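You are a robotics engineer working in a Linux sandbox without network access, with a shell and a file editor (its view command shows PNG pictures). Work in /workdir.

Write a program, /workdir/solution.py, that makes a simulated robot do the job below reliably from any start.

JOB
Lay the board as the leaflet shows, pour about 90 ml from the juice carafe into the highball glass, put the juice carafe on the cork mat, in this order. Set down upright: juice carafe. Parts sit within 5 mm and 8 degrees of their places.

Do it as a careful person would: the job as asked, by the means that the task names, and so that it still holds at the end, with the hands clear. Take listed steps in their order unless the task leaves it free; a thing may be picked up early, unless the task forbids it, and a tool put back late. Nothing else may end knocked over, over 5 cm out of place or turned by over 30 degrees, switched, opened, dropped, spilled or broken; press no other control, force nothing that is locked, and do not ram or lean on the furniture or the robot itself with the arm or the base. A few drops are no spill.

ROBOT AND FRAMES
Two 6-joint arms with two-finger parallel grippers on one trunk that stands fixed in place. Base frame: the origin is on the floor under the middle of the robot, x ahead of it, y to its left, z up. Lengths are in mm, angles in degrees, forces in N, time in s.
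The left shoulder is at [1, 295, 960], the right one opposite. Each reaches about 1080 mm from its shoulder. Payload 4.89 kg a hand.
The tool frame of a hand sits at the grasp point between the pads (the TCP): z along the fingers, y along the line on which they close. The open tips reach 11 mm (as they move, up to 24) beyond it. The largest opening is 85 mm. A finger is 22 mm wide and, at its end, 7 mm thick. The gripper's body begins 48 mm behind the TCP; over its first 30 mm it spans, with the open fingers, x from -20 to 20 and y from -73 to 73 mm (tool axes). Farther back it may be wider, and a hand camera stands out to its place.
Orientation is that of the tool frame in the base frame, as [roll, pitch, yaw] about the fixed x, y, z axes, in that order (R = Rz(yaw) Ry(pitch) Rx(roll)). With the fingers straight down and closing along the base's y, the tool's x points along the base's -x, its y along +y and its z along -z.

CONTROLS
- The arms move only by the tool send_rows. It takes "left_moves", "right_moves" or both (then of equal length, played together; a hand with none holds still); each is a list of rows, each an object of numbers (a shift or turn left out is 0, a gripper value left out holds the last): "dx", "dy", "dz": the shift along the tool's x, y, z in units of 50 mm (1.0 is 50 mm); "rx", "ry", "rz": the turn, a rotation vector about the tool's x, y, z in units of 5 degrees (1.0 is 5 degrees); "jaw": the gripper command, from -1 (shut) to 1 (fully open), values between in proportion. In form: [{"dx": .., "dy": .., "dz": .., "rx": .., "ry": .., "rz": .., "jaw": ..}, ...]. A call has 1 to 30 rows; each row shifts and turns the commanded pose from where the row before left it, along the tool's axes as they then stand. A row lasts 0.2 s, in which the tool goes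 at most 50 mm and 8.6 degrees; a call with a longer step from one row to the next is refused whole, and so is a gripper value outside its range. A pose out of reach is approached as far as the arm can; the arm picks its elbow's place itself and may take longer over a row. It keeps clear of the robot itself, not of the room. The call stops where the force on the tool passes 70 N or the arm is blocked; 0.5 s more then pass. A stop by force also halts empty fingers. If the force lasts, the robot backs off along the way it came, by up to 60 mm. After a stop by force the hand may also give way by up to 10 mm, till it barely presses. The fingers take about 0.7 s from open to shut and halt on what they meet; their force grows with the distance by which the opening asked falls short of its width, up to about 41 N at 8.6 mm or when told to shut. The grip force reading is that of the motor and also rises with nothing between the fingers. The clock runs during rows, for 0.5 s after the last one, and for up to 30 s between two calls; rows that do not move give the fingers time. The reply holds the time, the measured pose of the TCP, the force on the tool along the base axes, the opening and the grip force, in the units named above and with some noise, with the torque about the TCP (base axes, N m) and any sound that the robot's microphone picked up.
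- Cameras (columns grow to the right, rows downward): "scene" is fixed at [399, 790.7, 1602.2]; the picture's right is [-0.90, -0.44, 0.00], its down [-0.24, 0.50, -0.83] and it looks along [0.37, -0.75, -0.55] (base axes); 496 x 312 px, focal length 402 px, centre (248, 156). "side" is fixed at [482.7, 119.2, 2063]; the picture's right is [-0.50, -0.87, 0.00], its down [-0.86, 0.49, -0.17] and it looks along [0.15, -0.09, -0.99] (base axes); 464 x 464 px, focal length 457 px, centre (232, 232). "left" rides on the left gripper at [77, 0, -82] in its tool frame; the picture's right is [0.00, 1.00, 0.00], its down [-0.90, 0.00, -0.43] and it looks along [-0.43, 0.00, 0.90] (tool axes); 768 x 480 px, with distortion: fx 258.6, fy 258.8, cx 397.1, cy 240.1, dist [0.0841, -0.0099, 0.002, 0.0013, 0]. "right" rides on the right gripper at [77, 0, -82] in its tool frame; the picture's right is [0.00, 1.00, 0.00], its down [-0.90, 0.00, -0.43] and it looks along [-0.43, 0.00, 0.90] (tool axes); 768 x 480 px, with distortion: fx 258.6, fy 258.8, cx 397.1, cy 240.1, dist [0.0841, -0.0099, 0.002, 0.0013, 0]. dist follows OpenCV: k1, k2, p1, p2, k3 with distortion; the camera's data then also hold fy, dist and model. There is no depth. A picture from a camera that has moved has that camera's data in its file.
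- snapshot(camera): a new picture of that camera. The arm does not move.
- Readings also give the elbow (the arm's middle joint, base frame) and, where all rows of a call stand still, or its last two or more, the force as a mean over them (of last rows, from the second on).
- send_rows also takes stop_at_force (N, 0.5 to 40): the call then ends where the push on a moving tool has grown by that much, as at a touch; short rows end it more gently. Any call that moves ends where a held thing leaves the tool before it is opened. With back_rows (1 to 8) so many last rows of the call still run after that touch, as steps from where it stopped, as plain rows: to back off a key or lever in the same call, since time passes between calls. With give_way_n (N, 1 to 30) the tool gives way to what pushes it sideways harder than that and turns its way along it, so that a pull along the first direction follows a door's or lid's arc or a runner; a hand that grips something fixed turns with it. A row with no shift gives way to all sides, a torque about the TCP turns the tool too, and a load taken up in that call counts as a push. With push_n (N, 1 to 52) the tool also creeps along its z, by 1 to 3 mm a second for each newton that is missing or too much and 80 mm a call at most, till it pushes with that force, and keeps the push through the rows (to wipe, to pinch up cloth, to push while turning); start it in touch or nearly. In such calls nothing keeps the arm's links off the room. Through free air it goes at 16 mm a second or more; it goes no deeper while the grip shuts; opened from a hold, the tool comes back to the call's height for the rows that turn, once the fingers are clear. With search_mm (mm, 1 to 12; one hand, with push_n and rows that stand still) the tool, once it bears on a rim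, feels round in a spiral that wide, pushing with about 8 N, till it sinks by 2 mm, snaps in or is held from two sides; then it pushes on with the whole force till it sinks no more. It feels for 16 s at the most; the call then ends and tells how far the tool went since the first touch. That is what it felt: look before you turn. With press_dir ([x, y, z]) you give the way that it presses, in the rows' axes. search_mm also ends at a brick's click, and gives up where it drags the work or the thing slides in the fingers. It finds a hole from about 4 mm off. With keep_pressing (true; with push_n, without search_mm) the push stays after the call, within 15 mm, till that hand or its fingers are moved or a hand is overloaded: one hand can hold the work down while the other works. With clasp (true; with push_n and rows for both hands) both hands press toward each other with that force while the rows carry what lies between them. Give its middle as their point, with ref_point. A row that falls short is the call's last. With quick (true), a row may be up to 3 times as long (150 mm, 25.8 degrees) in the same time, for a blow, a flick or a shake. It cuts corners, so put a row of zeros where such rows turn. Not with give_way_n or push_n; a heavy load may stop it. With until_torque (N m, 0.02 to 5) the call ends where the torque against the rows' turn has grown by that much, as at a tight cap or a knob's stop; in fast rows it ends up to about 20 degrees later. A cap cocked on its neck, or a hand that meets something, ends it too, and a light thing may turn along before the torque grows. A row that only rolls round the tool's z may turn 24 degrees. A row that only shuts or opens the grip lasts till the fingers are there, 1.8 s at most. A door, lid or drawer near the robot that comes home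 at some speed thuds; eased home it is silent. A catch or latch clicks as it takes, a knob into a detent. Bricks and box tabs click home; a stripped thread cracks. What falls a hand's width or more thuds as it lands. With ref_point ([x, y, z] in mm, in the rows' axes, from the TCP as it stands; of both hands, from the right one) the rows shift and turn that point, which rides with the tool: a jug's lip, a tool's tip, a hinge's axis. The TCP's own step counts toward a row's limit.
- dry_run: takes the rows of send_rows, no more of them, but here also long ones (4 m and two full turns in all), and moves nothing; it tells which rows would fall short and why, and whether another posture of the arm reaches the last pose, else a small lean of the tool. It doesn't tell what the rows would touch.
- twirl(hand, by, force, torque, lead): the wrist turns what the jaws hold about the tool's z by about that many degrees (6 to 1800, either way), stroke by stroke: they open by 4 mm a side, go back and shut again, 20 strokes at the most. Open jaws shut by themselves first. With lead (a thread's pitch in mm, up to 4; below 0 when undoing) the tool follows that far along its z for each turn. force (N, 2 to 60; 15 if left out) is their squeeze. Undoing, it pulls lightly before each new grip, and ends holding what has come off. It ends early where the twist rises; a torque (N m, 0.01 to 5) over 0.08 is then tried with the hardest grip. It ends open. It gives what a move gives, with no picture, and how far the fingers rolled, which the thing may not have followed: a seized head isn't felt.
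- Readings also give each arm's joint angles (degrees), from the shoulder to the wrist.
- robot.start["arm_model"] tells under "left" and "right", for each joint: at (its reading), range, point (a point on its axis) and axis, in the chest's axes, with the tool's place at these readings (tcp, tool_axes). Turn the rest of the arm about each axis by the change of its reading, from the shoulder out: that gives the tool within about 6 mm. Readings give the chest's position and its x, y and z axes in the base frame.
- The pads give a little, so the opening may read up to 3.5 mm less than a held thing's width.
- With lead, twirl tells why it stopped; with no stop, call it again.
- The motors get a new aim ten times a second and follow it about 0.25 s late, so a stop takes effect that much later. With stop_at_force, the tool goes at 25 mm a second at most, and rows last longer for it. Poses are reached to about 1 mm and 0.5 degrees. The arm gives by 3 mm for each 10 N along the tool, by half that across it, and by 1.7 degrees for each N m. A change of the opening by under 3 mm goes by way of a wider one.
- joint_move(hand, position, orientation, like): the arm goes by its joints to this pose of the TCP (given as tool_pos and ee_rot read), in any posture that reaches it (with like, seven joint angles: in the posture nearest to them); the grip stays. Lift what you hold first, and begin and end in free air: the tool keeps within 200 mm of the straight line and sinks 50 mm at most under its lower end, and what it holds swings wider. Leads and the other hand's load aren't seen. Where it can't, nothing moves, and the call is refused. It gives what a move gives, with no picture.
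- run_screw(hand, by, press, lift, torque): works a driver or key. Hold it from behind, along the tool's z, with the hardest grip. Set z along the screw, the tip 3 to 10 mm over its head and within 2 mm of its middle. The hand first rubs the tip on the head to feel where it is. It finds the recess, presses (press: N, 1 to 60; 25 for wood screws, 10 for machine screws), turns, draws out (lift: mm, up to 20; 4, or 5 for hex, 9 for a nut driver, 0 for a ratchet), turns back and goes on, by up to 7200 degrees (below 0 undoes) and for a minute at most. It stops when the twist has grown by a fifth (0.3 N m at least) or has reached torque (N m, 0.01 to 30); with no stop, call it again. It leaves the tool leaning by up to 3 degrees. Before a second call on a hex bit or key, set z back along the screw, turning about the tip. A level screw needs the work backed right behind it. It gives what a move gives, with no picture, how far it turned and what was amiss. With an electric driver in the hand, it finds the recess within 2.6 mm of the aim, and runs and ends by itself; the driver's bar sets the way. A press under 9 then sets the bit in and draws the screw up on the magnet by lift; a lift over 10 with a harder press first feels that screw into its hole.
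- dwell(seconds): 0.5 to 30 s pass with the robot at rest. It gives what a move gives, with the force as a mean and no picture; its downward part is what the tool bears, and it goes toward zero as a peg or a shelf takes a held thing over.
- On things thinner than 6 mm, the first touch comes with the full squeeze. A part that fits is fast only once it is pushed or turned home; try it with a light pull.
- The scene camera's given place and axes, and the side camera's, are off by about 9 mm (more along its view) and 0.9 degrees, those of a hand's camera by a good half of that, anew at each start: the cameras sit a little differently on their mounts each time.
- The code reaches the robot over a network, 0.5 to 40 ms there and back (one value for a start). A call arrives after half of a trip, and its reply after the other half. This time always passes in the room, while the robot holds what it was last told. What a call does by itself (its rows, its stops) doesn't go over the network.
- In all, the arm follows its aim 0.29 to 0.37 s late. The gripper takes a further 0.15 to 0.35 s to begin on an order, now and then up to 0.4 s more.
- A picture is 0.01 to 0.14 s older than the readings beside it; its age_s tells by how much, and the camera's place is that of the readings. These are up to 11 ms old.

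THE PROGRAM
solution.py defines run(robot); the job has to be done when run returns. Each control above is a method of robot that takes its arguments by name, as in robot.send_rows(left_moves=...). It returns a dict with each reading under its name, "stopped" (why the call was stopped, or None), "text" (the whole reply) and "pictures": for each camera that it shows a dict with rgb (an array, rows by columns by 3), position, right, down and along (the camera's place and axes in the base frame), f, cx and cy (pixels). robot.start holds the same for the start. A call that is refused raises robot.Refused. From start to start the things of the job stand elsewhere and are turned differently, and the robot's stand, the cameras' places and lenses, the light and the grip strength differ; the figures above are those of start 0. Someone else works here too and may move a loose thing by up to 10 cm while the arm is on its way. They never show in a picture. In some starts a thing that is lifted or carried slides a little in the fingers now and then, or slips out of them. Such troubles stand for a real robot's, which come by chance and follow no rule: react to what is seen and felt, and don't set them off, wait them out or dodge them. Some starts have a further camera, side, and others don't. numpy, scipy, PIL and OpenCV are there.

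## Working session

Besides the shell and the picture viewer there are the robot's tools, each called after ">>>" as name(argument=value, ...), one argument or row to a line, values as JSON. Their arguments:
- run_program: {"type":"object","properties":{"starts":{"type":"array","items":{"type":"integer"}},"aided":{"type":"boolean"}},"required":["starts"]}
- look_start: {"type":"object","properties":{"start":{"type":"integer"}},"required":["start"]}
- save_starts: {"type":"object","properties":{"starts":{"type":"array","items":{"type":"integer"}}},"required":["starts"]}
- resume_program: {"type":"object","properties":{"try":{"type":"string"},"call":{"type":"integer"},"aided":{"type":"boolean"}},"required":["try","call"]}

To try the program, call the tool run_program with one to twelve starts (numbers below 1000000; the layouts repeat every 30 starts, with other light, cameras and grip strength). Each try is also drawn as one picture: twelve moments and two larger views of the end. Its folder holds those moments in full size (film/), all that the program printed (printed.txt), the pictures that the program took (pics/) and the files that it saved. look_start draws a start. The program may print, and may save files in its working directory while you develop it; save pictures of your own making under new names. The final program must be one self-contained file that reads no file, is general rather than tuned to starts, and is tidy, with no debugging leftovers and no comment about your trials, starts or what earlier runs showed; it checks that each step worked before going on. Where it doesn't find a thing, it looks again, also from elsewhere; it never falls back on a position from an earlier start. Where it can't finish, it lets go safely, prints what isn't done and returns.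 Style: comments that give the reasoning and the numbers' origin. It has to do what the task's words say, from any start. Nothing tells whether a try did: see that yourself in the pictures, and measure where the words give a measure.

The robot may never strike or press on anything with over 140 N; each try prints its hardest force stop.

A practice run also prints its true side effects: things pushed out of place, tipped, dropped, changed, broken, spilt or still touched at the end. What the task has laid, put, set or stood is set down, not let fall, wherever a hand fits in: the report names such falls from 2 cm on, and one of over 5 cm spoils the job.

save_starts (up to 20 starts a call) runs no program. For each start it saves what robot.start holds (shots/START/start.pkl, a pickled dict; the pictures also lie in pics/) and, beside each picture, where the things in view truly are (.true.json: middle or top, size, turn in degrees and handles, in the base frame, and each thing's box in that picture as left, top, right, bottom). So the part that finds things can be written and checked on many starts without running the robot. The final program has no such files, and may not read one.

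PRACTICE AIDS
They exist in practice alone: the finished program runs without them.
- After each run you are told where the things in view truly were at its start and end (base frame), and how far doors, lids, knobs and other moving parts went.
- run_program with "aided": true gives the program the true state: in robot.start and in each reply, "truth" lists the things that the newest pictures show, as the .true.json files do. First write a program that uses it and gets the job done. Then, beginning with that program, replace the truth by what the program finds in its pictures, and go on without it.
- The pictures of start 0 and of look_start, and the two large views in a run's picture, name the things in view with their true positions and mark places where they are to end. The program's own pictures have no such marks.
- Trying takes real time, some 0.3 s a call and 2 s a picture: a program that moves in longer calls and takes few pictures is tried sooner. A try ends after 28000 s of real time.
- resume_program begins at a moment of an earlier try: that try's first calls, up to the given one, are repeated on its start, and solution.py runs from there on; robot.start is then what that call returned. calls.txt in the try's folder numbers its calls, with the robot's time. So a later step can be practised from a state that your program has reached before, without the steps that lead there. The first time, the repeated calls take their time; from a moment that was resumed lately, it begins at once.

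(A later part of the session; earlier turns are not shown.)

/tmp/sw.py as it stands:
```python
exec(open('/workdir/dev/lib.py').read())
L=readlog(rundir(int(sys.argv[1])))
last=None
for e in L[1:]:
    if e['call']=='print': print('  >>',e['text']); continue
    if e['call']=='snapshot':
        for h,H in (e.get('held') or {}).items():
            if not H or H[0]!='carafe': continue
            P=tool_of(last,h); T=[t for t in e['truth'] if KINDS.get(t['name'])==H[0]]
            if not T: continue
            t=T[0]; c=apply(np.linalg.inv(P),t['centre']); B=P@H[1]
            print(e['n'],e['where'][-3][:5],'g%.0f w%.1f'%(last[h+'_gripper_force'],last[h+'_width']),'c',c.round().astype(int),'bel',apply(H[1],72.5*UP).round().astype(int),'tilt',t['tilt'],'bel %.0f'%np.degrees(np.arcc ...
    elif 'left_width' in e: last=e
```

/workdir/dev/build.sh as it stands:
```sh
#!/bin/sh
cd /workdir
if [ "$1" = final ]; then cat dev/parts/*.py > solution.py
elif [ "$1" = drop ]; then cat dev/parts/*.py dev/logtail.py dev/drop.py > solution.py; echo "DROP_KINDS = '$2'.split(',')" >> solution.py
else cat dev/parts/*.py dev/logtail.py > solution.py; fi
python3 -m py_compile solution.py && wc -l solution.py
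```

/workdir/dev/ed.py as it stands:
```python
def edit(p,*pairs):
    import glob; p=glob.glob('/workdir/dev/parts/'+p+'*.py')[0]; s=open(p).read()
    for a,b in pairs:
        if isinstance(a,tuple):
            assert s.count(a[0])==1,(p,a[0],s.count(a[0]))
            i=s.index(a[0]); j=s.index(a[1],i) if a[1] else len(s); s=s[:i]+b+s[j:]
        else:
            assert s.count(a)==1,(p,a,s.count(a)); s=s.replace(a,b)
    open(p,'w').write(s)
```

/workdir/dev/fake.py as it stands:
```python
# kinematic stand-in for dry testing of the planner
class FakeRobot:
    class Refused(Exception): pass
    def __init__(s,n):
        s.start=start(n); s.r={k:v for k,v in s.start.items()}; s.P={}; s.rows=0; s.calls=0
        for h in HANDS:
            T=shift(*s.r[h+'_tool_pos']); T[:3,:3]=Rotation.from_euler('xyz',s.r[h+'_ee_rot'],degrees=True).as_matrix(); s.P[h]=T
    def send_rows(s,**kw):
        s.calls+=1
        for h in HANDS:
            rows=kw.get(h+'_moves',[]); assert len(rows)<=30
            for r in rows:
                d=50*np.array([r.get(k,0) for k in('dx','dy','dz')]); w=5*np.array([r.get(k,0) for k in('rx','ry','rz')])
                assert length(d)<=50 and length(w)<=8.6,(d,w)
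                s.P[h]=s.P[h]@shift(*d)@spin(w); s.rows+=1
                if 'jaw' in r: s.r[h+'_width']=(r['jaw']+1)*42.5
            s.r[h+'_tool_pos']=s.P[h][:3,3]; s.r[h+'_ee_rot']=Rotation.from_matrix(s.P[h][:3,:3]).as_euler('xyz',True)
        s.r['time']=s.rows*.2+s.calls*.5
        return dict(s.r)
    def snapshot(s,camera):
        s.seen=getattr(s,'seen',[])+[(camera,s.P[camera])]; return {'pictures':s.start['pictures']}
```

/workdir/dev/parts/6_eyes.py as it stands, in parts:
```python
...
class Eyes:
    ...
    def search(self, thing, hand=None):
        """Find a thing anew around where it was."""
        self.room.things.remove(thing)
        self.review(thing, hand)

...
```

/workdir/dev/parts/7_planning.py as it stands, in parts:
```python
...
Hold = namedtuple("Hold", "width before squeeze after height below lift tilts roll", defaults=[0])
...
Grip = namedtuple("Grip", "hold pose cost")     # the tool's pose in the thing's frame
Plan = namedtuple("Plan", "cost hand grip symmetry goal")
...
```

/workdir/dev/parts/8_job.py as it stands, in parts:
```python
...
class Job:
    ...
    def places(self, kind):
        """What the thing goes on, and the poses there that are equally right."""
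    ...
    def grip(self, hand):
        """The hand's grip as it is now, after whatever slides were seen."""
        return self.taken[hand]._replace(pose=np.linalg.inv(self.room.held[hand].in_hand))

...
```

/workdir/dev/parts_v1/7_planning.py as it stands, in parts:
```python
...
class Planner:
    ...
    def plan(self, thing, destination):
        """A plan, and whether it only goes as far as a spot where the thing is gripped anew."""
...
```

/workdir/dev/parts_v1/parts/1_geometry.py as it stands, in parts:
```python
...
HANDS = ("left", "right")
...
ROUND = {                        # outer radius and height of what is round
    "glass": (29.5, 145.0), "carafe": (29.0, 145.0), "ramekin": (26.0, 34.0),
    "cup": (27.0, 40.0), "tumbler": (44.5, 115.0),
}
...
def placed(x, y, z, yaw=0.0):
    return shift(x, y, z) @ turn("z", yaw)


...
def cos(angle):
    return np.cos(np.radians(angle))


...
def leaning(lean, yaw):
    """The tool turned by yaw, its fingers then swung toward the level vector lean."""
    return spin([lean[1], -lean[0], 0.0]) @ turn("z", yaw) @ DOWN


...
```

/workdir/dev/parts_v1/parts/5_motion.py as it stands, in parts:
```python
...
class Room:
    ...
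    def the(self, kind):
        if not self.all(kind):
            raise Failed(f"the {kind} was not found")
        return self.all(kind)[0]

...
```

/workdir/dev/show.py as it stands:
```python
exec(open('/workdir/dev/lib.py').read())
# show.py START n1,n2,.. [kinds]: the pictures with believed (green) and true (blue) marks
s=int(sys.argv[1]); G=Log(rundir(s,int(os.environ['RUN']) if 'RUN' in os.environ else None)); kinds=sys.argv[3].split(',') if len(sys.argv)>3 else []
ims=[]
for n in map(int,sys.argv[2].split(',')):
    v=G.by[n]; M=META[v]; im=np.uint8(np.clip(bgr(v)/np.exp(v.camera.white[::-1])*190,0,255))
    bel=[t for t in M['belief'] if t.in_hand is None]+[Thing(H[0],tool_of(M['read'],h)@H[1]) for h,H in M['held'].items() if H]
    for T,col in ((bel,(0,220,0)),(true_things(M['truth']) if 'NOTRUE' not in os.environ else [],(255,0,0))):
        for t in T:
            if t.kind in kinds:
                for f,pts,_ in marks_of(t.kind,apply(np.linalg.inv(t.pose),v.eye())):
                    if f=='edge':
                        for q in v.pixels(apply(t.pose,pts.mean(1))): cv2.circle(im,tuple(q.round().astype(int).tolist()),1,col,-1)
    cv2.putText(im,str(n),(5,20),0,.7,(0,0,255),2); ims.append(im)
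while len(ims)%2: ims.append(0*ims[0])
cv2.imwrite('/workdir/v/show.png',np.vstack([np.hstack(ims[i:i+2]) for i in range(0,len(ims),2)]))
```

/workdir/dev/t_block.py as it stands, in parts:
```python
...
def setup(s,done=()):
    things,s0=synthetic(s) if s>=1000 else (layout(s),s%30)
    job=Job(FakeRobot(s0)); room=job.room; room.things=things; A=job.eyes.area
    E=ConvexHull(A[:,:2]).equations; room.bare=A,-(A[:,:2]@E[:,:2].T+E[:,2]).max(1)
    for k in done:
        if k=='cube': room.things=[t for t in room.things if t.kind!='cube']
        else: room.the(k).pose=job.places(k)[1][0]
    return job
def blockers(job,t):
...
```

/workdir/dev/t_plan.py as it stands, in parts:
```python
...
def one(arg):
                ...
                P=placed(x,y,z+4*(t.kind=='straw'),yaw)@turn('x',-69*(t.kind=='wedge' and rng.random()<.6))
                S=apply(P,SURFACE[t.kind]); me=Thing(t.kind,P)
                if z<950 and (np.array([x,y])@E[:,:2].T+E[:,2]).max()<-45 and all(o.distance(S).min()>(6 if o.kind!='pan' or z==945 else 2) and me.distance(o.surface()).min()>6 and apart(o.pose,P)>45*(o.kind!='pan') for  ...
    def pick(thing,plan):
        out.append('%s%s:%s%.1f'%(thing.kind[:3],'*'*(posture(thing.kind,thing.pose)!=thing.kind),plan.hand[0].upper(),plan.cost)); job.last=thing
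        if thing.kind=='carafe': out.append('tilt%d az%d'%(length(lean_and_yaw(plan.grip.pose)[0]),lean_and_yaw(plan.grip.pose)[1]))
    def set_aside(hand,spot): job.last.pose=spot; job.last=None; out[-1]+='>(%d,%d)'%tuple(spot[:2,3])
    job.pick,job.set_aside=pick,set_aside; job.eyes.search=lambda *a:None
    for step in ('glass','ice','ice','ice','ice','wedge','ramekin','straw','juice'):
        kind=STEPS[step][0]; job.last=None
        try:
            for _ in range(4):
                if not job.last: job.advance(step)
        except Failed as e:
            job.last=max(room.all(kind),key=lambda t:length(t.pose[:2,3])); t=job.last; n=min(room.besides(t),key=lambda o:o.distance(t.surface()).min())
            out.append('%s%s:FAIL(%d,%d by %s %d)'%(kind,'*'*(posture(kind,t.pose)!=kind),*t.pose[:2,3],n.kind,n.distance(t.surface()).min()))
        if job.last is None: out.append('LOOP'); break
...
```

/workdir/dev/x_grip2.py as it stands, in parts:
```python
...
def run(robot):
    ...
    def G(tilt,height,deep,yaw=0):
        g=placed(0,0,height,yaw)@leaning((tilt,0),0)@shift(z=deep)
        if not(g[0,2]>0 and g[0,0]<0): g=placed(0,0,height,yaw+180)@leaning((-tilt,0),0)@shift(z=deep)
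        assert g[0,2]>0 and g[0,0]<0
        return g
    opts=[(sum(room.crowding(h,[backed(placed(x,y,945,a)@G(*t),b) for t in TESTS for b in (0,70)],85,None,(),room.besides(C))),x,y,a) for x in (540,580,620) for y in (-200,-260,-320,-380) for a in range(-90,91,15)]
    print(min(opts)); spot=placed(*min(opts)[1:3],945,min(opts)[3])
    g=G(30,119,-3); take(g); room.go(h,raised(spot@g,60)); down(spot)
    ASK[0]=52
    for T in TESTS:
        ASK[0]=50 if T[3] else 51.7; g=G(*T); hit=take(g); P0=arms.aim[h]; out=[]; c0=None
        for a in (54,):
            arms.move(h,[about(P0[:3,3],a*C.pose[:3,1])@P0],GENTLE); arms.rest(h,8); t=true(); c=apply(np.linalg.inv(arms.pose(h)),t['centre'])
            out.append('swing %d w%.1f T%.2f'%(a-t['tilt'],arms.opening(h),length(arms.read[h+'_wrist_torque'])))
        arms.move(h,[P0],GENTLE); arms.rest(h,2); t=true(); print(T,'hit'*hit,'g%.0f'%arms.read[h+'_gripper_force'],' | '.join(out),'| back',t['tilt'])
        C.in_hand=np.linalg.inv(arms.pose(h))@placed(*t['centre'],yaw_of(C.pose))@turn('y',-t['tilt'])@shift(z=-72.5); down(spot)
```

```bash
cd /workdir; sed 's/ASK\[0\]=50 if T\[3\] else 51.7; //; s/ASK\[0\]=52$/pass/' dev/x_grip2.py | sed "s/P0=arms.aim\[h\]; out=\[\]/P0=arms.aim[h]; out=['w%.1f'%arms.opening(h)]/" > dev/x_grip3.py; (cat dev/parts/*.py dev/x_grip3.py; echo "ASK=[0]; TESTS=[(*t,y) for y in (8,15,20,30,-40,-56) for t in [(38,112,-.3),(38,113,-2.5),(45,111,-2)] ]") > solution.py
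```

```text
(no output)
```

>>> resume_program(
  try="029_start351",
  call=234,
  aided=true,
)

```text
start 351: the program ran to its end; ended at 1101 s after 320 calls; force stops 0; side effects: none; picture: runs/040_start351/film.png
truly, at the start (base frame, mm): serving board middle [718.0, -23.0, 956.0], turned -85.0 degrees; highball glass middle [582.0, -361.0, 1017.0], turned 130.0 degrees; large ice cube middle [822.0, 306.0, 963.0], turned 37.0 degrees; large ice cube middle [922.0, 179.0, 959.0], turned 0.0 degrees; large ice cube middle [1033.0, 250.0, 959.0], turned -27.0 degrees; large ice cube middle [648.0, 166.0, 959.0], turned 152.0 degrees; notched orange wedge middle [845.0, 92.0, 983.0], turned 127.0 degrees; almond ramekin middle [549.0, -221.0, 962.0], turned 53.0 degrees; copper straw middle [833.0, -108.0, 965.0], turned -83.0 degrees; juice carafe middle [697.0, -254.0, 1018.0], turned 21.0 degrees; cork mat top [720.0, -360.0, 950.0], turned -90.0 degrees; rocks glass middle [510.0, 10.0, 1002.0], turned -79.0 degrees
truly, at the end (base frame, mm): serving board middle [718.0, -23.0, 956.0], turned -85.0 degrees; highball glass middle [732.0, 26.0, 1032.0], turned 134.0 degrees; large ice cube middle [731.0, 24.0, 1070.0], turned -91.0 degrees; notched orange wedge middle [730.0, 54.0, 1103.0], turned 94.0 degrees; almond ramekin middle [740.0, -83.0, 977.0], turned 58.0 degrees; copper straw middle [673.0, -27.0, 964.0], turned -85.0 degrees; juice carafe middle [540.0, -380.0, 1018.0], turned 15.0 degrees; cork mat top [720.0, -360.0, 950.0], turned -90.0 degrees; cork mat middle [720.0, -360.0, 948.0], turned -90.0 degrees; rocks glass middle [510.0, 10.0, 1002.0], turned -79.0 degrees; straw rest middle [833.0, -108.0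, 955.0], turned -83.0 degrees
(np.float64(0.0), 540, -380, -75)
(38, 112, -0.3, 8)  g20 w56.6 | swing 0 w56.6 T0.14 | back 1
(38, 113, -2.5, 8)  g20 w56.3 | swing 2 w56.3 T0.18 | back 2
(45, 111, -2, 8)  g20 w56.0 | swing 37 w55.5 T0.13 | back 26
(38, 112, -0.3, 15)  g18 w55.0 | swing -1 w55.0 T0.18 | back 1
(38, 113, -2.5, 15)  g19 w55.2 | swing 0 w55.2 T0.21 | back 0
(45, 111, -2, 15)  g20 w55.8 | swing 25 w55.9 T0.14 | back 27
(38, 112, -0.3, 20)  g17 w58.3 | swing 2 w56.8 T0.15 | back 2
(38, 113, -2.5, 20)  g19 w56.1 | swing 23 w55.8 T0.16 | back 26
(45, 111, -2, 20)  g20 w56.4 | swing 0 w56.4 T0.14 | back 0
(38, 112, -0.3, 30)  g20 w57.4 | swing 0 w57.4 T0.19 | back 0
(38, 113, -2.5, 30)  g20 w57.3 | swing 0 w57.3 T0.16 | back 2
(45, 111, -2, 30)  g20 w57.3 | swing 0 w57.3 T0.17 | back 0
(38, 112, -0.3, -40)  g20 w56.7 | swing 2 w55.2 T0.14 | back 2
(38, 113, -2.5, -40)  g18 w56.4 | swing 8 w55.1 T0.12 | back 10
(45, 111, -2, -40)  g20 w56.4 | swing 0 w56.4 T0.15 | back 0
(38, 112, -0.3, -56)  g20 w57.2 | swing 0 w57.2 T0.18 | back 0
(38, 113, -2.5, -56)  g20 w57.4 | swing 0 w57.4 T0.21 | back 0
(45, 111, -2, -56)  g20 w56.7 | swing 0 w56.7 T0.17 | back 0
```

```bash
cd /workdir; python3 - <<'E'
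import sys; sys.path.insert(0,'dev')
from ed import edit
edit('7',
('''# The carafe is taken as deep as the palm allows: held higher up, it swings when it is tipped.
''',''),
('Hold(57.8, 85, 0, 78, 112, 22, 40, (0, -38, 38, -45, 45))','Hold(57.8, 85, 0, 78, 112, 22, 40, (0, -38, 38))'),
(('''    elif name == "carafe":      # no pad''','''    elif name == "cube":'''),''),
('''    if name.endswith("straw"):''','''    if name == "carafe":
        # Held by the pads alone it swings when it is tipped, so it goes in until its rim meets the
        # fingers' links, 26 mm behind the TCP. No pad may lie on the spout.
        return [Grip(hold, placed(0, 0, ROUND[name][1] - 26 / cos(tilt), yaw + back) @ leaning((tilt, 0), 0),
                     (yaw / 120) ** 2)
                for yaw, back, tilt in product((0, -30, 30, -58, 58), (0, 180), hold.tilts)]
    if name.endswith("straw"):'''))
E
cat > /tmp/pl.py <<'E'
s=open('/workdir/dev/t_plan.py').read()
s=s.replace("    for step in ('glass','ice','ice','ice','ice','wedge','ramekin','straw','juice'):","""    room.things=[t for t in room.things if t.kind!='cube']
    for k in ('glass','wedge','ramekin','straw'): room.the(k).pose=job.places(k)[1][0]
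    for step in ('juice',):""")
exec(s)
E
cp /tmp/pl.py dev/t_plan_carafe.py; python3 /tmp/pl.py 'range(30)' | sed 's/tilt38 //; s/ t[0-9]*$//; s/car://g' | tr '\n' ';'; python3 /tmp/pl.py 'range(1000,1060)' | sed 's/tilt38 //; s/ t[0-9]*$//; s/car://g' | tr '\n' ';'
```

```text
0: R0.7 az29;1: R1.3 az58;2: R0.8 az0;3: L0.7 az-29;4: R0.7 az29;5: R1.2 az-58;6: R1.1 az-29;7: R0.7 az0;8: R0.7 az-29;9: R0.7 az0;10: R0.8 az-29;11: R0.8 az-29;12: R0.7 az29;13: R1.2 az-58;14: R1.4 az180>(640,100) R0.7 tilt38 az-29;15: R0.7 az-29;16: L0.7 az0;17: L0.8 az-29;18: L0.8 az0;19: R0.7 az-29;20: R0.8 az0;21: R0.9 az-29;22: R0.8 az0;23: R0.7 az0;24: R0.7 az-29;25: R0.8 tilt0 az180>(560,-260) R0.7 az-29;26: L0.8 az0;27: R0.7 az0;28: R0.7 az29;29: R0.8 az0 t0 ;of 30 failed 0;1007: tilt0 az180>(600,-140);1009: tilt0 az180>(520,-140);1011: tilt0 az0>(520,-220);1022: az150>(560,-220);1026: tilt0 az0>(480,-140);1028: az0>(600,-140);1043: tilt0 az180>(600,-140);1047: az0>(520,-180);1050: tilt0 az180>(560,-20);1052: tilt0 az0>(520,-220);1055: az0>(520,-20);1057: tilt0 az180>(560,-260) t17 ;of 60 failed 0;
```

```bash
cd /workdir; python3 - <<'E'
import sys; sys.path.insert(0,'dev')
from ed import edit
edit('7',
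('''        self.room = room
''','''        self.room, self.misses = room, Counter()
'''),
('''        return [Plan(cost + grip.cost + askew, hand, grip, symmetry, None) for hand in HANDS
                for cost, (grip, (symmetry, askew))
''','''        # One miss may be chance; a grip that has missed again gives way to others.
        return [Plan(cost + grip.cost + askew + max(self.misses[id(grip)] - 1, 0), hand, grip, symmetry, None)
                for hand in HANDS for cost, (grip, (symmetry, askew))
'''))
edit('8',
('''        except Failed:
            eyes.search(thing, hand)
''','''        except Failed:
            self.planner.misses[id(plan.grip)] += 1
            eyes.search(thing, hand)
'''))
E
python3 dev/trace.py 355 143 170 wedge | grep -v "snap/rest" | cut -c1-125 | head -18; python3 dev/show.py 355 145,153,157,161 wedge
```

```text
144 advance/fetch/pick/snap SNAP wedge[881. 141. 967.5] y-120
145 advance/fetch/pick/move L2 t293 [ 863.3 108.9 1066.2] l30 y-120 w38.5 g0 F[ 0.5 0. -0.1]
146 advance/fetch/pick/take/feel L21 t298 [ 877.8 135. 1013. ] l30 y-120 w38.5 g0 F[-0.3 -0.9 -0.2]
147 advance/fetch/pick/take/jaws L1 t300 [ 877.8 134.9 1012.9] l30 y-120 w21.8 g13 F[-1.1 -0.3 0.3]
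148 advance/fetch/pick/take/rest L1 t301 [ 877.8 134.9 1012.9] l30 y-120 w21.8 g12 F[-0.4 -0.1 0. ]
149 advance/fetch/pick/move L8 t303 [ 877. 135.4 1053.6] l30 y-120 w21.8 g12 F[0.1 0.3 0.5]
150 advance/put/carry_over/go/move L25 t309 [ 668.2 164.9 1114.5] l30 y-13 w21.8 g12 F[ 0.2 0.8 -0.1]
151 advance/put/carry_over/go/move L25 t314 [ 759. 5.8 1174.3] l30 y94 w21.3 g12 F[ 0.1 -0.3 0.3]
153 nce/put/carry_over/check_load/snap SNAP wedge[ 762. -1. 1130.5] y94
   >> The wedge does not show well in the fingers.
154 advance/put/lower/move L2 t317 [ 760.7 6.4 1163.8] l30 y94 w21.3 g11 F[-0.4 -0.2 -0.3]
155 advance/put/lower/feel L28 t322 [ 761.8 6.3 1132.6] l30 y94 w21.3 g13 F[-1. 0. 0.7] STOP stopped in row 23 (left hand): t
157 advance/put/lower/check_load/snap SNAP wedge[ 763. 0. 1088.5] y94
   >> The wedge does not show well in the fingers.
158 advance/put/let_go/jaws L1 t324 [ 760.7 6.6 1132.6] l30 y94 w32.3 g0 F[ 0.1 -0.2 -0.1]
159 advance/put/let_go/move L8 t326 [ 758.6 41.8 1190.7] l30 y94 w32.3 g0 F[0.3 0.7 0.4]
161 advance/put/snap SNAP wedge[ 763. 0. 1087.5] y94
162 m/search/review/look_round/go/move L8 t332 [ 579.1 46.3 1273. ] l0 y90 w32.3 g0 F[ 0.3 0.3 -0.2]Traceback (most recent call last):
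  File "/workdir/dev/show.py", line 6, in <module>
    v=G.by[n]; M=META[v]; im=np.uint8(np.clip(bgr(v)/np.exp(v.camera.white[::-1])*190,0,255))
      ~~~~^^^
KeyError: 145
```

View /workdir/v/show.png

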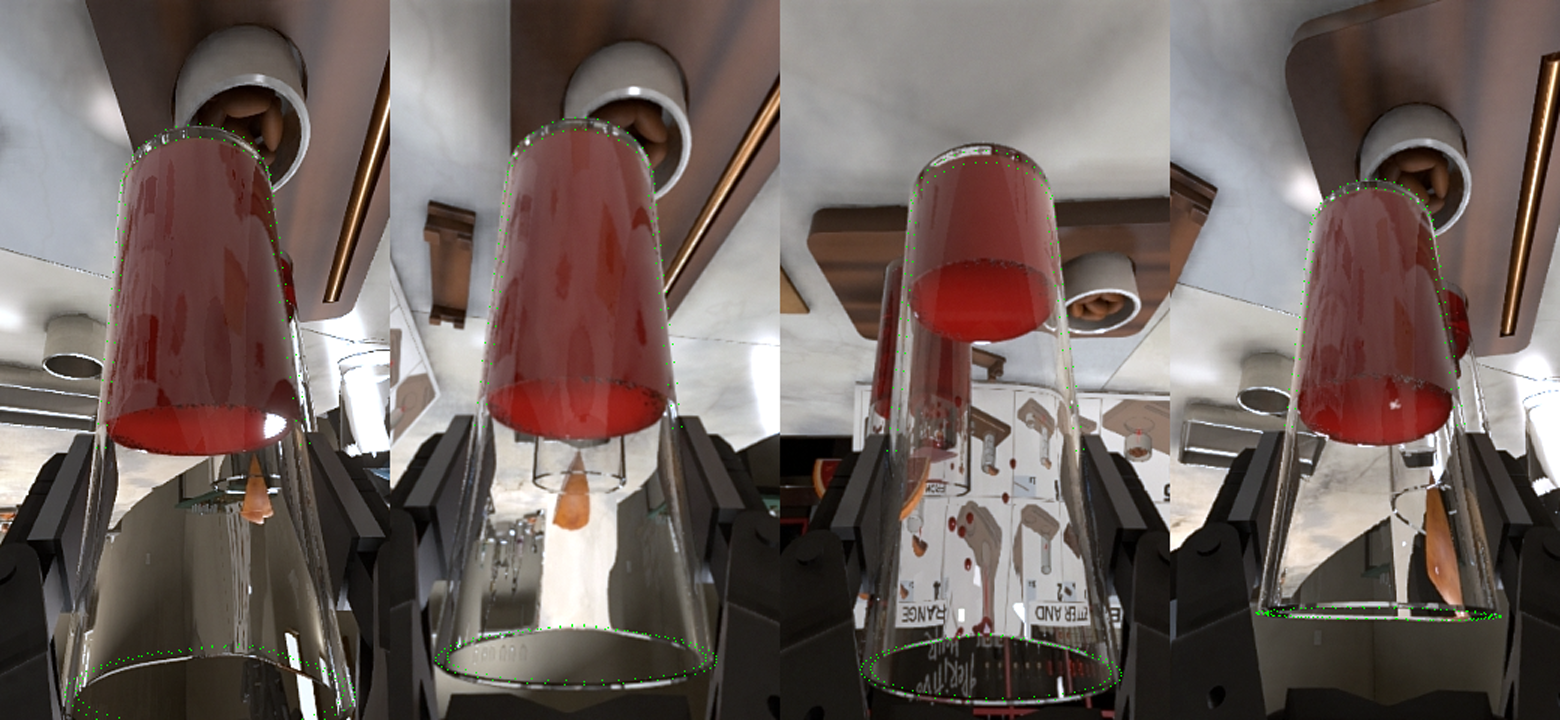

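```bash
cd /workdir; dev/build.sh
```

```text
2254 solution.py
```

>>> run_program(
  starts=[351,355,75,357,263,133,344],
  aided=true,
)

```text
start 351: the program ran to its end; ended at 560 s after 294 calls; force stops 0; side effects: none; picture: runs/041_start351/film.png
truly, at the start (base frame, mm): serving board middle [718.0, -23.0, 956.0], turned -85.0 degrees; highball glass middle [582.0, -361.0, 1017.0], turned 130.0 degrees; large ice cube middle [822.0, 306.0, 963.0], turned 37.0 degrees; large ice cube middle [922.0, 179.0, 959.0], turned 0.0 degrees; large ice cube middle [1033.0, 250.0, 959.0], turned -27.0 degrees; large ice cube middle [648.0, 166.0, 959.0], turned 152.0 degrees; notched orange wedge middle [845.0, 92.0, 983.0], turned 127.0 degrees; almond ramekin middle [549.0, -221.0, 962.0], turned 53.0 degrees; copper straw middle [833.0, -108.0, 965.0], turned -83.0 degrees; juice carafe middle [697.0, -254.0, 1018.0], turned 21.0 degrees; cork mat top [720.0, -360.0, 950.0], turned -90.0 degrees; rocks glass middle [510.0, 10.0, 1002.0], turned -79.0 degrees
truly, at the end (base frame, mm): serving board middle [718.0, -23.0, 956.0], turned -85.0 degrees; highball glass middle [729.0, 28.0, 1032.0], turned 134.0 degrees; large ice cube middle [729.0, 29.0, 1014.0], turned -9.0 degrees; large ice cube middle [725.0, 32.0, 1042.0], turned -40.0 degrees; large ice cube middle [733.0, 23.0, 1070.0], turned -84.0 degrees; large ice cube middle [731.0, 28.0, 986.0], turned 157.0 degrees; notched orange wedge middle [727.0, 55.0, 1103.0], turned 93.0 degrees; almond ramekin middle [739.0, -83.0, 977.0], turned 58.0 degrees; copper straw middle [672.0, -25.0, 964.0], turned -85.0 degrees; juice carafe middle [719.0, -361.0, 1023.0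], turned 175.0 degrees; cork mat top [720.0, -360.0, 950.0], turned -90.0 degrees
[131] cube did not show.
[272] Poured 93 ml.
[294] All steps are done.
real 977 cpu 110 sim 560 calls 295

start 355: the program ran to its end; ended at 603 s after 316 calls; force stops 0; side effects: none; picture: runs/041_start355/film.png
truly, at the start (base frame, mm): serving board middle [752.0, -79.0, 956.0], turned -86.0 degrees; highball glass middle [520.0, -283.0, 1017.0], turned 123.0 degrees; large ice cube middle [697.0, 217.0, 963.0], turned -79.0 degrees; large ice cube middle [734.0, 87.0, 959.0], turned -49.0 degrees; large ice cube middle [631.0, -1.0, 959.0], turned 28.0 degrees; large ice cube middle [881.0, 228.0, 959.0], turned 77.0 degrees; notched orange wedge middle [881.0, 141.0, 983.0], turned -120.0 degrees; almond ramekin middle [610.0, -264.0, 962.0], turned -9.0 degrees; copper straw middle [886.0, -187.0, 965.0], turned -106.0 degrees; juice carafe middle [777.0, -261.0, 1018.0], turned -85.0 degrees; cork mat top [720.0, -360.0, 950.0], turned -90.0 degrees; rocks glass middle [510.0, 10.0, 1002.0], turned -79.0 degrees
truly, at the end (base frame, mm): serving board middle [752.0, -79.0, 956.0], turned -86.0 degrees; highball glass middle [767.0, -26.0, 1032.0], turned 137.0 degrees; large ice cube middle [767.0, -24.0, 1014.0], turned -105.0 degrees; large ice cube middle [771.0, -26.0, 1042.0], turned -61.0 degrees; large ice cube middle [761.0, -27.0, 986.0], turned -29.0 degrees; large ice cube middle [766.0, -26.0, 1070.0], turned 30.0 degrees; notched orange wedge middle [764.0, 1.0, 1103.0], turned 95.0 degrees; almond ramekin middle [772.0, -139.0, 977.0], turned -5.0 degrees; copper straw middle [707.0, -83.0, 964.0], turned -85.0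 degrees; juice carafe middle [720.0, -359.0, 1023.0], turned 145.0 degrees; cork mat top [720.0, -360.0, 950.0], turned -90.0 degrees
[67] glass did not show.
[284] Poured 89 ml.
[304] carafe did not show.
[316] All steps are done.
real 973 cpu 114 sim 603 calls 317

start 75: the program ran to its end; ended at 534 s after 275 calls; force stops 0; side effects: none; picture: runs/041_start75/film.png
truly, at the start (base frame, mm): serving board middle [723.0, -119.0, 956.0], turned -55.0 degrees; highball glass middle [544.0, -356.0, 1017.0], turned 164.0 degrees; large ice cube middle [590.0, 245.0, 959.0], turned 113.0 degrees; large ice cube middle [652.0, 112.0, 959.0], turned 157.0 degrees; large ice cube middle [720.0, 104.0, 959.0], turned -152.0 degrees; large ice cube middle [614.0, 177.0, 959.0], turned -109.0 degrees; notched orange wedge middle [795.0, 61.0, 983.0], turned -85.0 degrees; almond ramekin middle [526.0, -138.0, 962.0], turned -139.0 degrees; copper straw middle [890.0, -38.0, 965.0], turned -103.0 degrees; juice carafe middle [946.0, -322.0, 1018.0], turned -175.0 degrees; cork mat top [720.0, -360.0, 950.0], turned -90.0 degrees; rocks glass middle [510.0, 10.0, 1002.0], turned -79.0 degrees
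truly, at the end (base frame, mm): serving board middle [723.0, -119.0, 956.0], turned -55.0 degrees; highball glass middle [708.0, -69.0, 1032.0], turned 109.0 degrees; large ice cube middle [710.0, -70.0, 986.0], turned 64.0 degrees; large ice cube middle [708.0, -66.0, 1042.0], turned 125.0 degrees; large ice cube middle [707.0, -68.0, 1070.0], turned -144.0 degrees; large ice cube middle [708.0, -66.0, 1014.0], turned -131.0 degrees; notched orange wedge middle [693.0, -45.0, 1103.0], turned -56.0 degrees; almond ramekin middle [772.0, -161.0, 977.0], turned -179.0 degrees; copper straw middle [685.0, -147.0, 964.0], turned -55.0 degrees; juice carafe middle [720.0, -362.0, 1023.0], turned -169.0 degrees; cork mat top [720.0, -360.0, 950.0], turned -90.0 degrees
[254] Poured 92 ml.
[275] All steps are done.
real 920 cpu 107 sim 534 calls 276

start 357: the program ran to its end; ended at 569 s after 299 calls; force stops 0; side effects: none; picture: runs/041_start357/film.png
truly, at the start (base frame, mm): serving board middle [715.0, -200.0, 956.0], turned 93.0 degrees; highball glass middle [467.0, -370.0, 1017.0], turned 79.0 degrees; large ice cube middle [786.0, 247.0, 963.0], turned -163.0 degrees; large ice cube middle [657.0, 0.0, 959.0], turned 61.0 degrees; large ice cube middle [792.0, -22.0, 959.0], turned 75.0 degrees; large ice cube middle [906.0, 219.0, 959.0], turned 160.0 degrees; notched orange wedge middle [862.0, 49.0, 951.0], turned 61.0 degrees; almond ramekin middle [579.0, -322.0, 962.0], turned -96.0 degrees; copper straw middle [860.0, -232.0, 965.0], turned -117.0 degrees; juice carafe middle [747.0, -512.0, 1018.0], turned 17.0 degrees; cork mat top [720.0, -410.0, 950.0], turned -90.0 degrees; rocks glass middle [510.0, -40.0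, 1002.0], turned -79.0 degrees
truly, at the end (base frame, mm): serving board middle [715.0, -200.0, 956.0], turned 93.0 degrees; highball glass middle [703.0, -252.0, 1032.0], turned 82.0 degrees; large ice cube middle [705.0, -254.0, 1042.0], turned -131.0 degrees; large ice cube middle [701.0, -251.0, 986.0], turned 16.0 degrees; large ice cube middle [703.0, -256.0, 1014.0], turned 30.0 degrees; large ice cube middle [702.0, -251.0, 1070.0], turned 138.0 degrees; notched orange wedge middle [704.0, -279.0, 1103.0], turned 91.0 degrees; almond ramekin middle [696.0, -140.0, 977.0], turned -108.0 degrees; copper straw middle [761.0, -197.0, 964.0], turned 93.0 degrees; juice carafe middle [719.0, -410.0, 1023.0], turned 91.0 degrees; cork mat top [720.0, -410.0, 950.0], turned -90.0 degrees
[268] Poured 94 ml.
[288] carafe did not show.
[299] All steps are done.
real 952 cpu 105 sim 569 calls 300

start 263: the program ran to its end; ended at 687 s after 327 calls; force stops 0; side effects: none; picture: runs/041_start263/film.png
truly, at the start (base frame, mm): serving board middle [730.0, 4.0, 956.0], turned 66.0 degrees; highball glass middle [511.0, -278.0, 1017.0], turned -169.0 degrees; large ice cube middle [908.0, 360.0, 959.0], turned 32.0 degrees; large ice cube middle [666.0, 197.0, 959.0], turned -159.0 degrees; large ice cube middle [884.0, 232.0, 959.0], turned 140.0 degrees; large ice cube middle [594.0, 223.0, 959.0], turned 34.0 degrees; notched orange wedge middle [719.0, 219.0, 951.0], turned 78.0 degrees; almond ramekin middle [511.0, -188.0, 962.0], turned 161.0 degrees; copper straw middle [905.0, -59.0, 965.0], turned -88.0 degrees; juice carafe middle [892.0, -264.0, 1018.0], turned 90.0 degrees; cork mat top [720.0, -260.0, 950.0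], turned -90.0 degrees; rocks glass middle [510.0, 110.0, 1002.0], turned -79.0 degrees
truly, at the end (base frame, mm): serving board middle [730.0, 4.0, 956.0], turned 66.0 degrees; highball glass middle [696.0, -34.0, 1032.0], turned 156.0 degrees; large ice cube middle [696.0, -37.0, 1070.0], turned 8.0 degrees; large ice cube middle [698.0, -28.0, 1014.0], turned -174.0 degrees; large ice cube middle [694.0, -30.0, 1042.0], turned 95.0 degrees; large ice cube middle [693.0, -40.0, 986.0], turned -9.0 degrees; notched orange wedge middle [686.0, -60.0, 1103.0], turned 66.0 degrees; almond ramekin middle [741.0, 66.0, 977.0], turned 152.0 degrees; copper straw middle [773.0, -16.0, 964.0], turned 65.0 degrees; juice carafe middle [721.0, -256.0, 1023.0], turned -10.0 degrees; cork mat top [720.0, -260.0, 950.0], turned -90.0 degrees
[163] left arm stopped on its way: stopped in row 18 (left hand): the held thing left the tool; the comman
[306] Poured 96 ml.
[327] All steps are done.
real 1071 cpu 142 sim 687 calls 328

start 133: the program ran to its end; ended at 697 s after 370 calls; force stops 0; side effects: none; picture: runs/041_start133/film.png
truly, at the start (base frame, mm): serving board middle [723.0, 106.0, 956.0], turned -177.0 degrees; highball glass middle [607.0, -81.0, 1017.0], turned -56.0 degrees; large ice cube middle [673.0, 272.0, 959.0], turned 29.0 degrees; large ice cube middle [914.0, 476.0, 963.0], turned -25.0 degrees; large ice cube middle [611.0, 215.0, 959.0], turned 62.0 degrees; large ice cube middle [654.0, 488.0, 959.0], turned 0.0 degrees; notched orange wedge middle [815.0, 224.0, 960.0], turned 49.0 degrees; almond ramekin middle [469.0, -111.0, 962.0], turned -3.0 degrees; copper straw middle [903.0, 182.0, 965.0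], turned -82.0 degrees; juice carafe middle [887.0, -117.0, 1018.0], turned -119.0 degrees; cork mat top [720.0, -160.0, 950.0], turned -90.0 degrees; rocks glass middle [510.0, 210.0, 1002.0], turned -79.0 degrees
truly, at the end (base frame, mm): serving board middle [723.0, 106.0, 956.0], turned -177.0 degrees; highball glass middle [774.0, 93.0, 1032.0], turned -97.0 degrees; large ice cube middle [774.0, 94.0, 1014.0], turned 17.0 degrees; large ice cube middle [772.0, 89.0, 1070.0], turned 46.0 degrees; large ice cube middle [776.0, 91.0, 986.0], turned 108.0 degrees; large ice cube middle [774.0, 95.0, 1042.0], turned 18.0 degrees; notched orange wedge middle [802.0, 95.0, 1103.0], turned -177.0 degrees; almond ramekin middle [663.0, 85.0, 977.0], turned -44.0 degrees; copper straw middle [720.0, 151.0, 964.0], turned 3.0 degrees; juice carafe middle [720.0, -160.0, 1023.0], turned 114.0 degrees; cork mat top [720.0, -160.0, 950.0], turned -90.0 degrees; rocks glass middle [510.0, 210.0, 1002.0], turned -79.0 degrees
[178] glass did not show.
[244] straw did not show.
[339] Poured 93 ml.
[359] carafe did not show.
[370] All steps are done.
real 1121 cpu 143 sim 697 calls 371

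start 344: the program ran to its end; ended at 787 s after 397 calls; force stops 0; side effects: none; picture: runs/041_start344/film.png
truly, at the start (base frame, mm): serving board middle [765.0, -103.0, 956.0], turned -82.0 degrees; highball glass middle [489.0, -199.0, 1017.0], turned -129.0 degrees; large ice cube middle [826.0, 135.0, 959.0], turned -76.0 degrees; large ice cube middle [660.0, 190.0, 959.0], turned -82.0 degrees; large ice cube middle [620.0, 284.0, 959.0], turned -90.0 degrees; large ice cube middle [640.0, 96.0, 959.0], turned -38.0 degrees; notched orange wedge middle [758.0, 76.0, 983.0], turned -100.0 degrees; almond ramekin middle [592.0, -436.0, 962.0], turned 178.0 degrees; copper straw middle [880.0, -6.0, 965.0], turned -92.0 degrees; juice carafe middle [933.0, -376.0, 1018.0], turned -107.0 degrees; cork mat top [720.0, -360.0, 950.0], turned -90.0 degrees; rocks glass middle [510.0, 10.0, 1002.0], turned -79.0 degrees
truly, at the end (base frame, mm): serving board middle [765.0, -103.0, 956.0], turned -82.0 degrees; highball glass middle [773.0, -50.0, 1032.0], turned -106.0 degrees; large ice cube middle [779.0, -53.0, 1070.0], turned -120.0 degrees; large ice cube middle [774.0, -48.0, 1042.0], turned -121.0 degrees; large ice cube middle [768.0, -48.0, 1015.0], turned -119.0 degrees; large ice cube middle [773.0, -55.0, 986.0], turned -32.0 degrees; notched orange wedge middle [770.0, -23.0, 1103.0], turned -82.0 degrees; almond ramekin middle [789.0, -162.0, 977.0], turned 125.0 degrees; copper straw middle [719.0, -109.0, 964.0], turned -83.0 degrees; juice carafe middle [720.0, -361.0, 1023.0], turned 148.0 degrees; cork mat top [720.0, -360.0, 950.0], turned -90.0 degrees
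[67] glass did not show.
[240] straw did not show.
[319] Poured 67 ml.
[376] Poured 90 ml.
[397] All steps are done.
real 1274 cpu 143 sim 787 calls 398
```

```bash
cd /workdir; ls; wc -l dev/parts/*; cat dev/build.sh; python3 /tmp/sw.py 344 2>&1 | tail -30
```

```text
__pycache__
dev
pics
runs
shots
solution.py
start0
v
   224 dev/parts/1_geometry.py
    92 dev/parts/2_things.py
   291 dev/parts/3_cameras.py
   359 dev/parts/4_finding.py
   237 dev/parts/5_motion.py
   221 dev/parts/6_eyes.py
   250 dev/parts/7_planning.py
   535 dev/parts/8_job.py
  2209 total
#!/bin/sh
cd /workdir
if [ "$1" = final ]; then cat dev/parts/*.py > solution.py
elif [ "$1" = drop ]; then cat dev/parts/*.py dev/logtail.py dev/drop.py > solution.py; echo "DROP_KINDS = '$2'.split(',')" >> solution.py
else cat dev/parts/*.py dev/logtail.py > solution.py; fi
python3 -m py_compile solution.py && wc -l solution.py
  >> Once more: the glass did not show where it had been.
  >> Once more: the straw did not show where it had been.
263 carry g39 w57.0 c [23  0 32] bel [24  0 31] tilt 0 bel 0 az180 dyaw-2
281 carry g39 w57.2 c [25  0 31] bel [24  0 31] tilt 0 bel 0 az-29 dyaw-3
285 gauge g38 w57.2 c [25  1 31] bel [24  0 30] tilt 0 bel 0 az-29 dyaw-3
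289 gauge g38 w57.2 c [25  1 31] bel [24  0 31] tilt 0 bel 0 az-29 dyaw-3
293 gauge g38 w57.2 c [25  0 30] bel [24  0 30] tilt 0 bel 0 az-29 dyaw-3
297 pour g38 w57.2 c [25  1 31] bel [24  0 30] tilt 52 bel 52 az-29 dyaw-2
307 gauge g37 w57.2 c [24  0 33] bel [24  0 30] tilt 3 bel 0 az-29 dyaw-1
311 gauge g38 w57.2 c [23  0 33] bel [24  0 33] tilt 0 bel 0 az-29 dyaw-1
315 gauge g37 w57.2 c [24  0 33] bel [24  0 33] tilt 1 bel 0 az-29 dyaw-1
319 gauge g37 w57.2 c [24 -1 33] bel [24  0 33] tilt 1 bel 0 az-29 dyaw-1
  >> Poured 67 ml.
322 carry g37 w57.2 c [24 -1 33] bel [24  0 33] tilt 1 bel 0 az-29 dyaw-1
325 carry g36 w56.6 c [27  0 33] bel [24  0 33] tilt 2 bel 0 az-29 dyaw-5
343 carry g38 w57.5 c [23  0 31] bel [24  0 31] tilt 0 bel 0 az-29 dyaw-2
347 gauge g38 w57.5 c [23  0 31] bel [24  0 31] tilt 0 bel 0 az-29 dyaw-2
351 gauge g39 w57.5 c [23  0 31] bel [24  0 30] tilt 0 bel 0 az-29 dyaw-2
355 gauge g38 w57.5 c [24 -1 31] bel [24  0 30] tilt 0 bel 0 az-29 dyaw-2
359 pour g39 w57.5 c [24  1 31] bel [25  0 31] tilt 63 bel 64 az-29 dyaw-1
368 gauge g39 w57.5 c [24  0 31] bel [24  0 31] tilt 0 bel 0 az-29 dyaw-2
372 gauge g39 w57.5 c [24  0 31] bel [24  0 31] tilt 0 bel 0 az-29 dyaw-2
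376 gauge g38 w57.5 c [24  1 31] bel [24  0 31] tilt 0 bel 0 az-29 dyaw-2
  >> Poured 90 ml.
379 carry g38 w57.5 c [24  0 31] bel [24  0 31] tilt 0 bel 0 az-29 dyaw-2
383 lower g38 w57.5 c [24  0 31] bel [24  0 31] tilt 0 bel 0 az-29 dyaw-2
  >> All steps are done.
```

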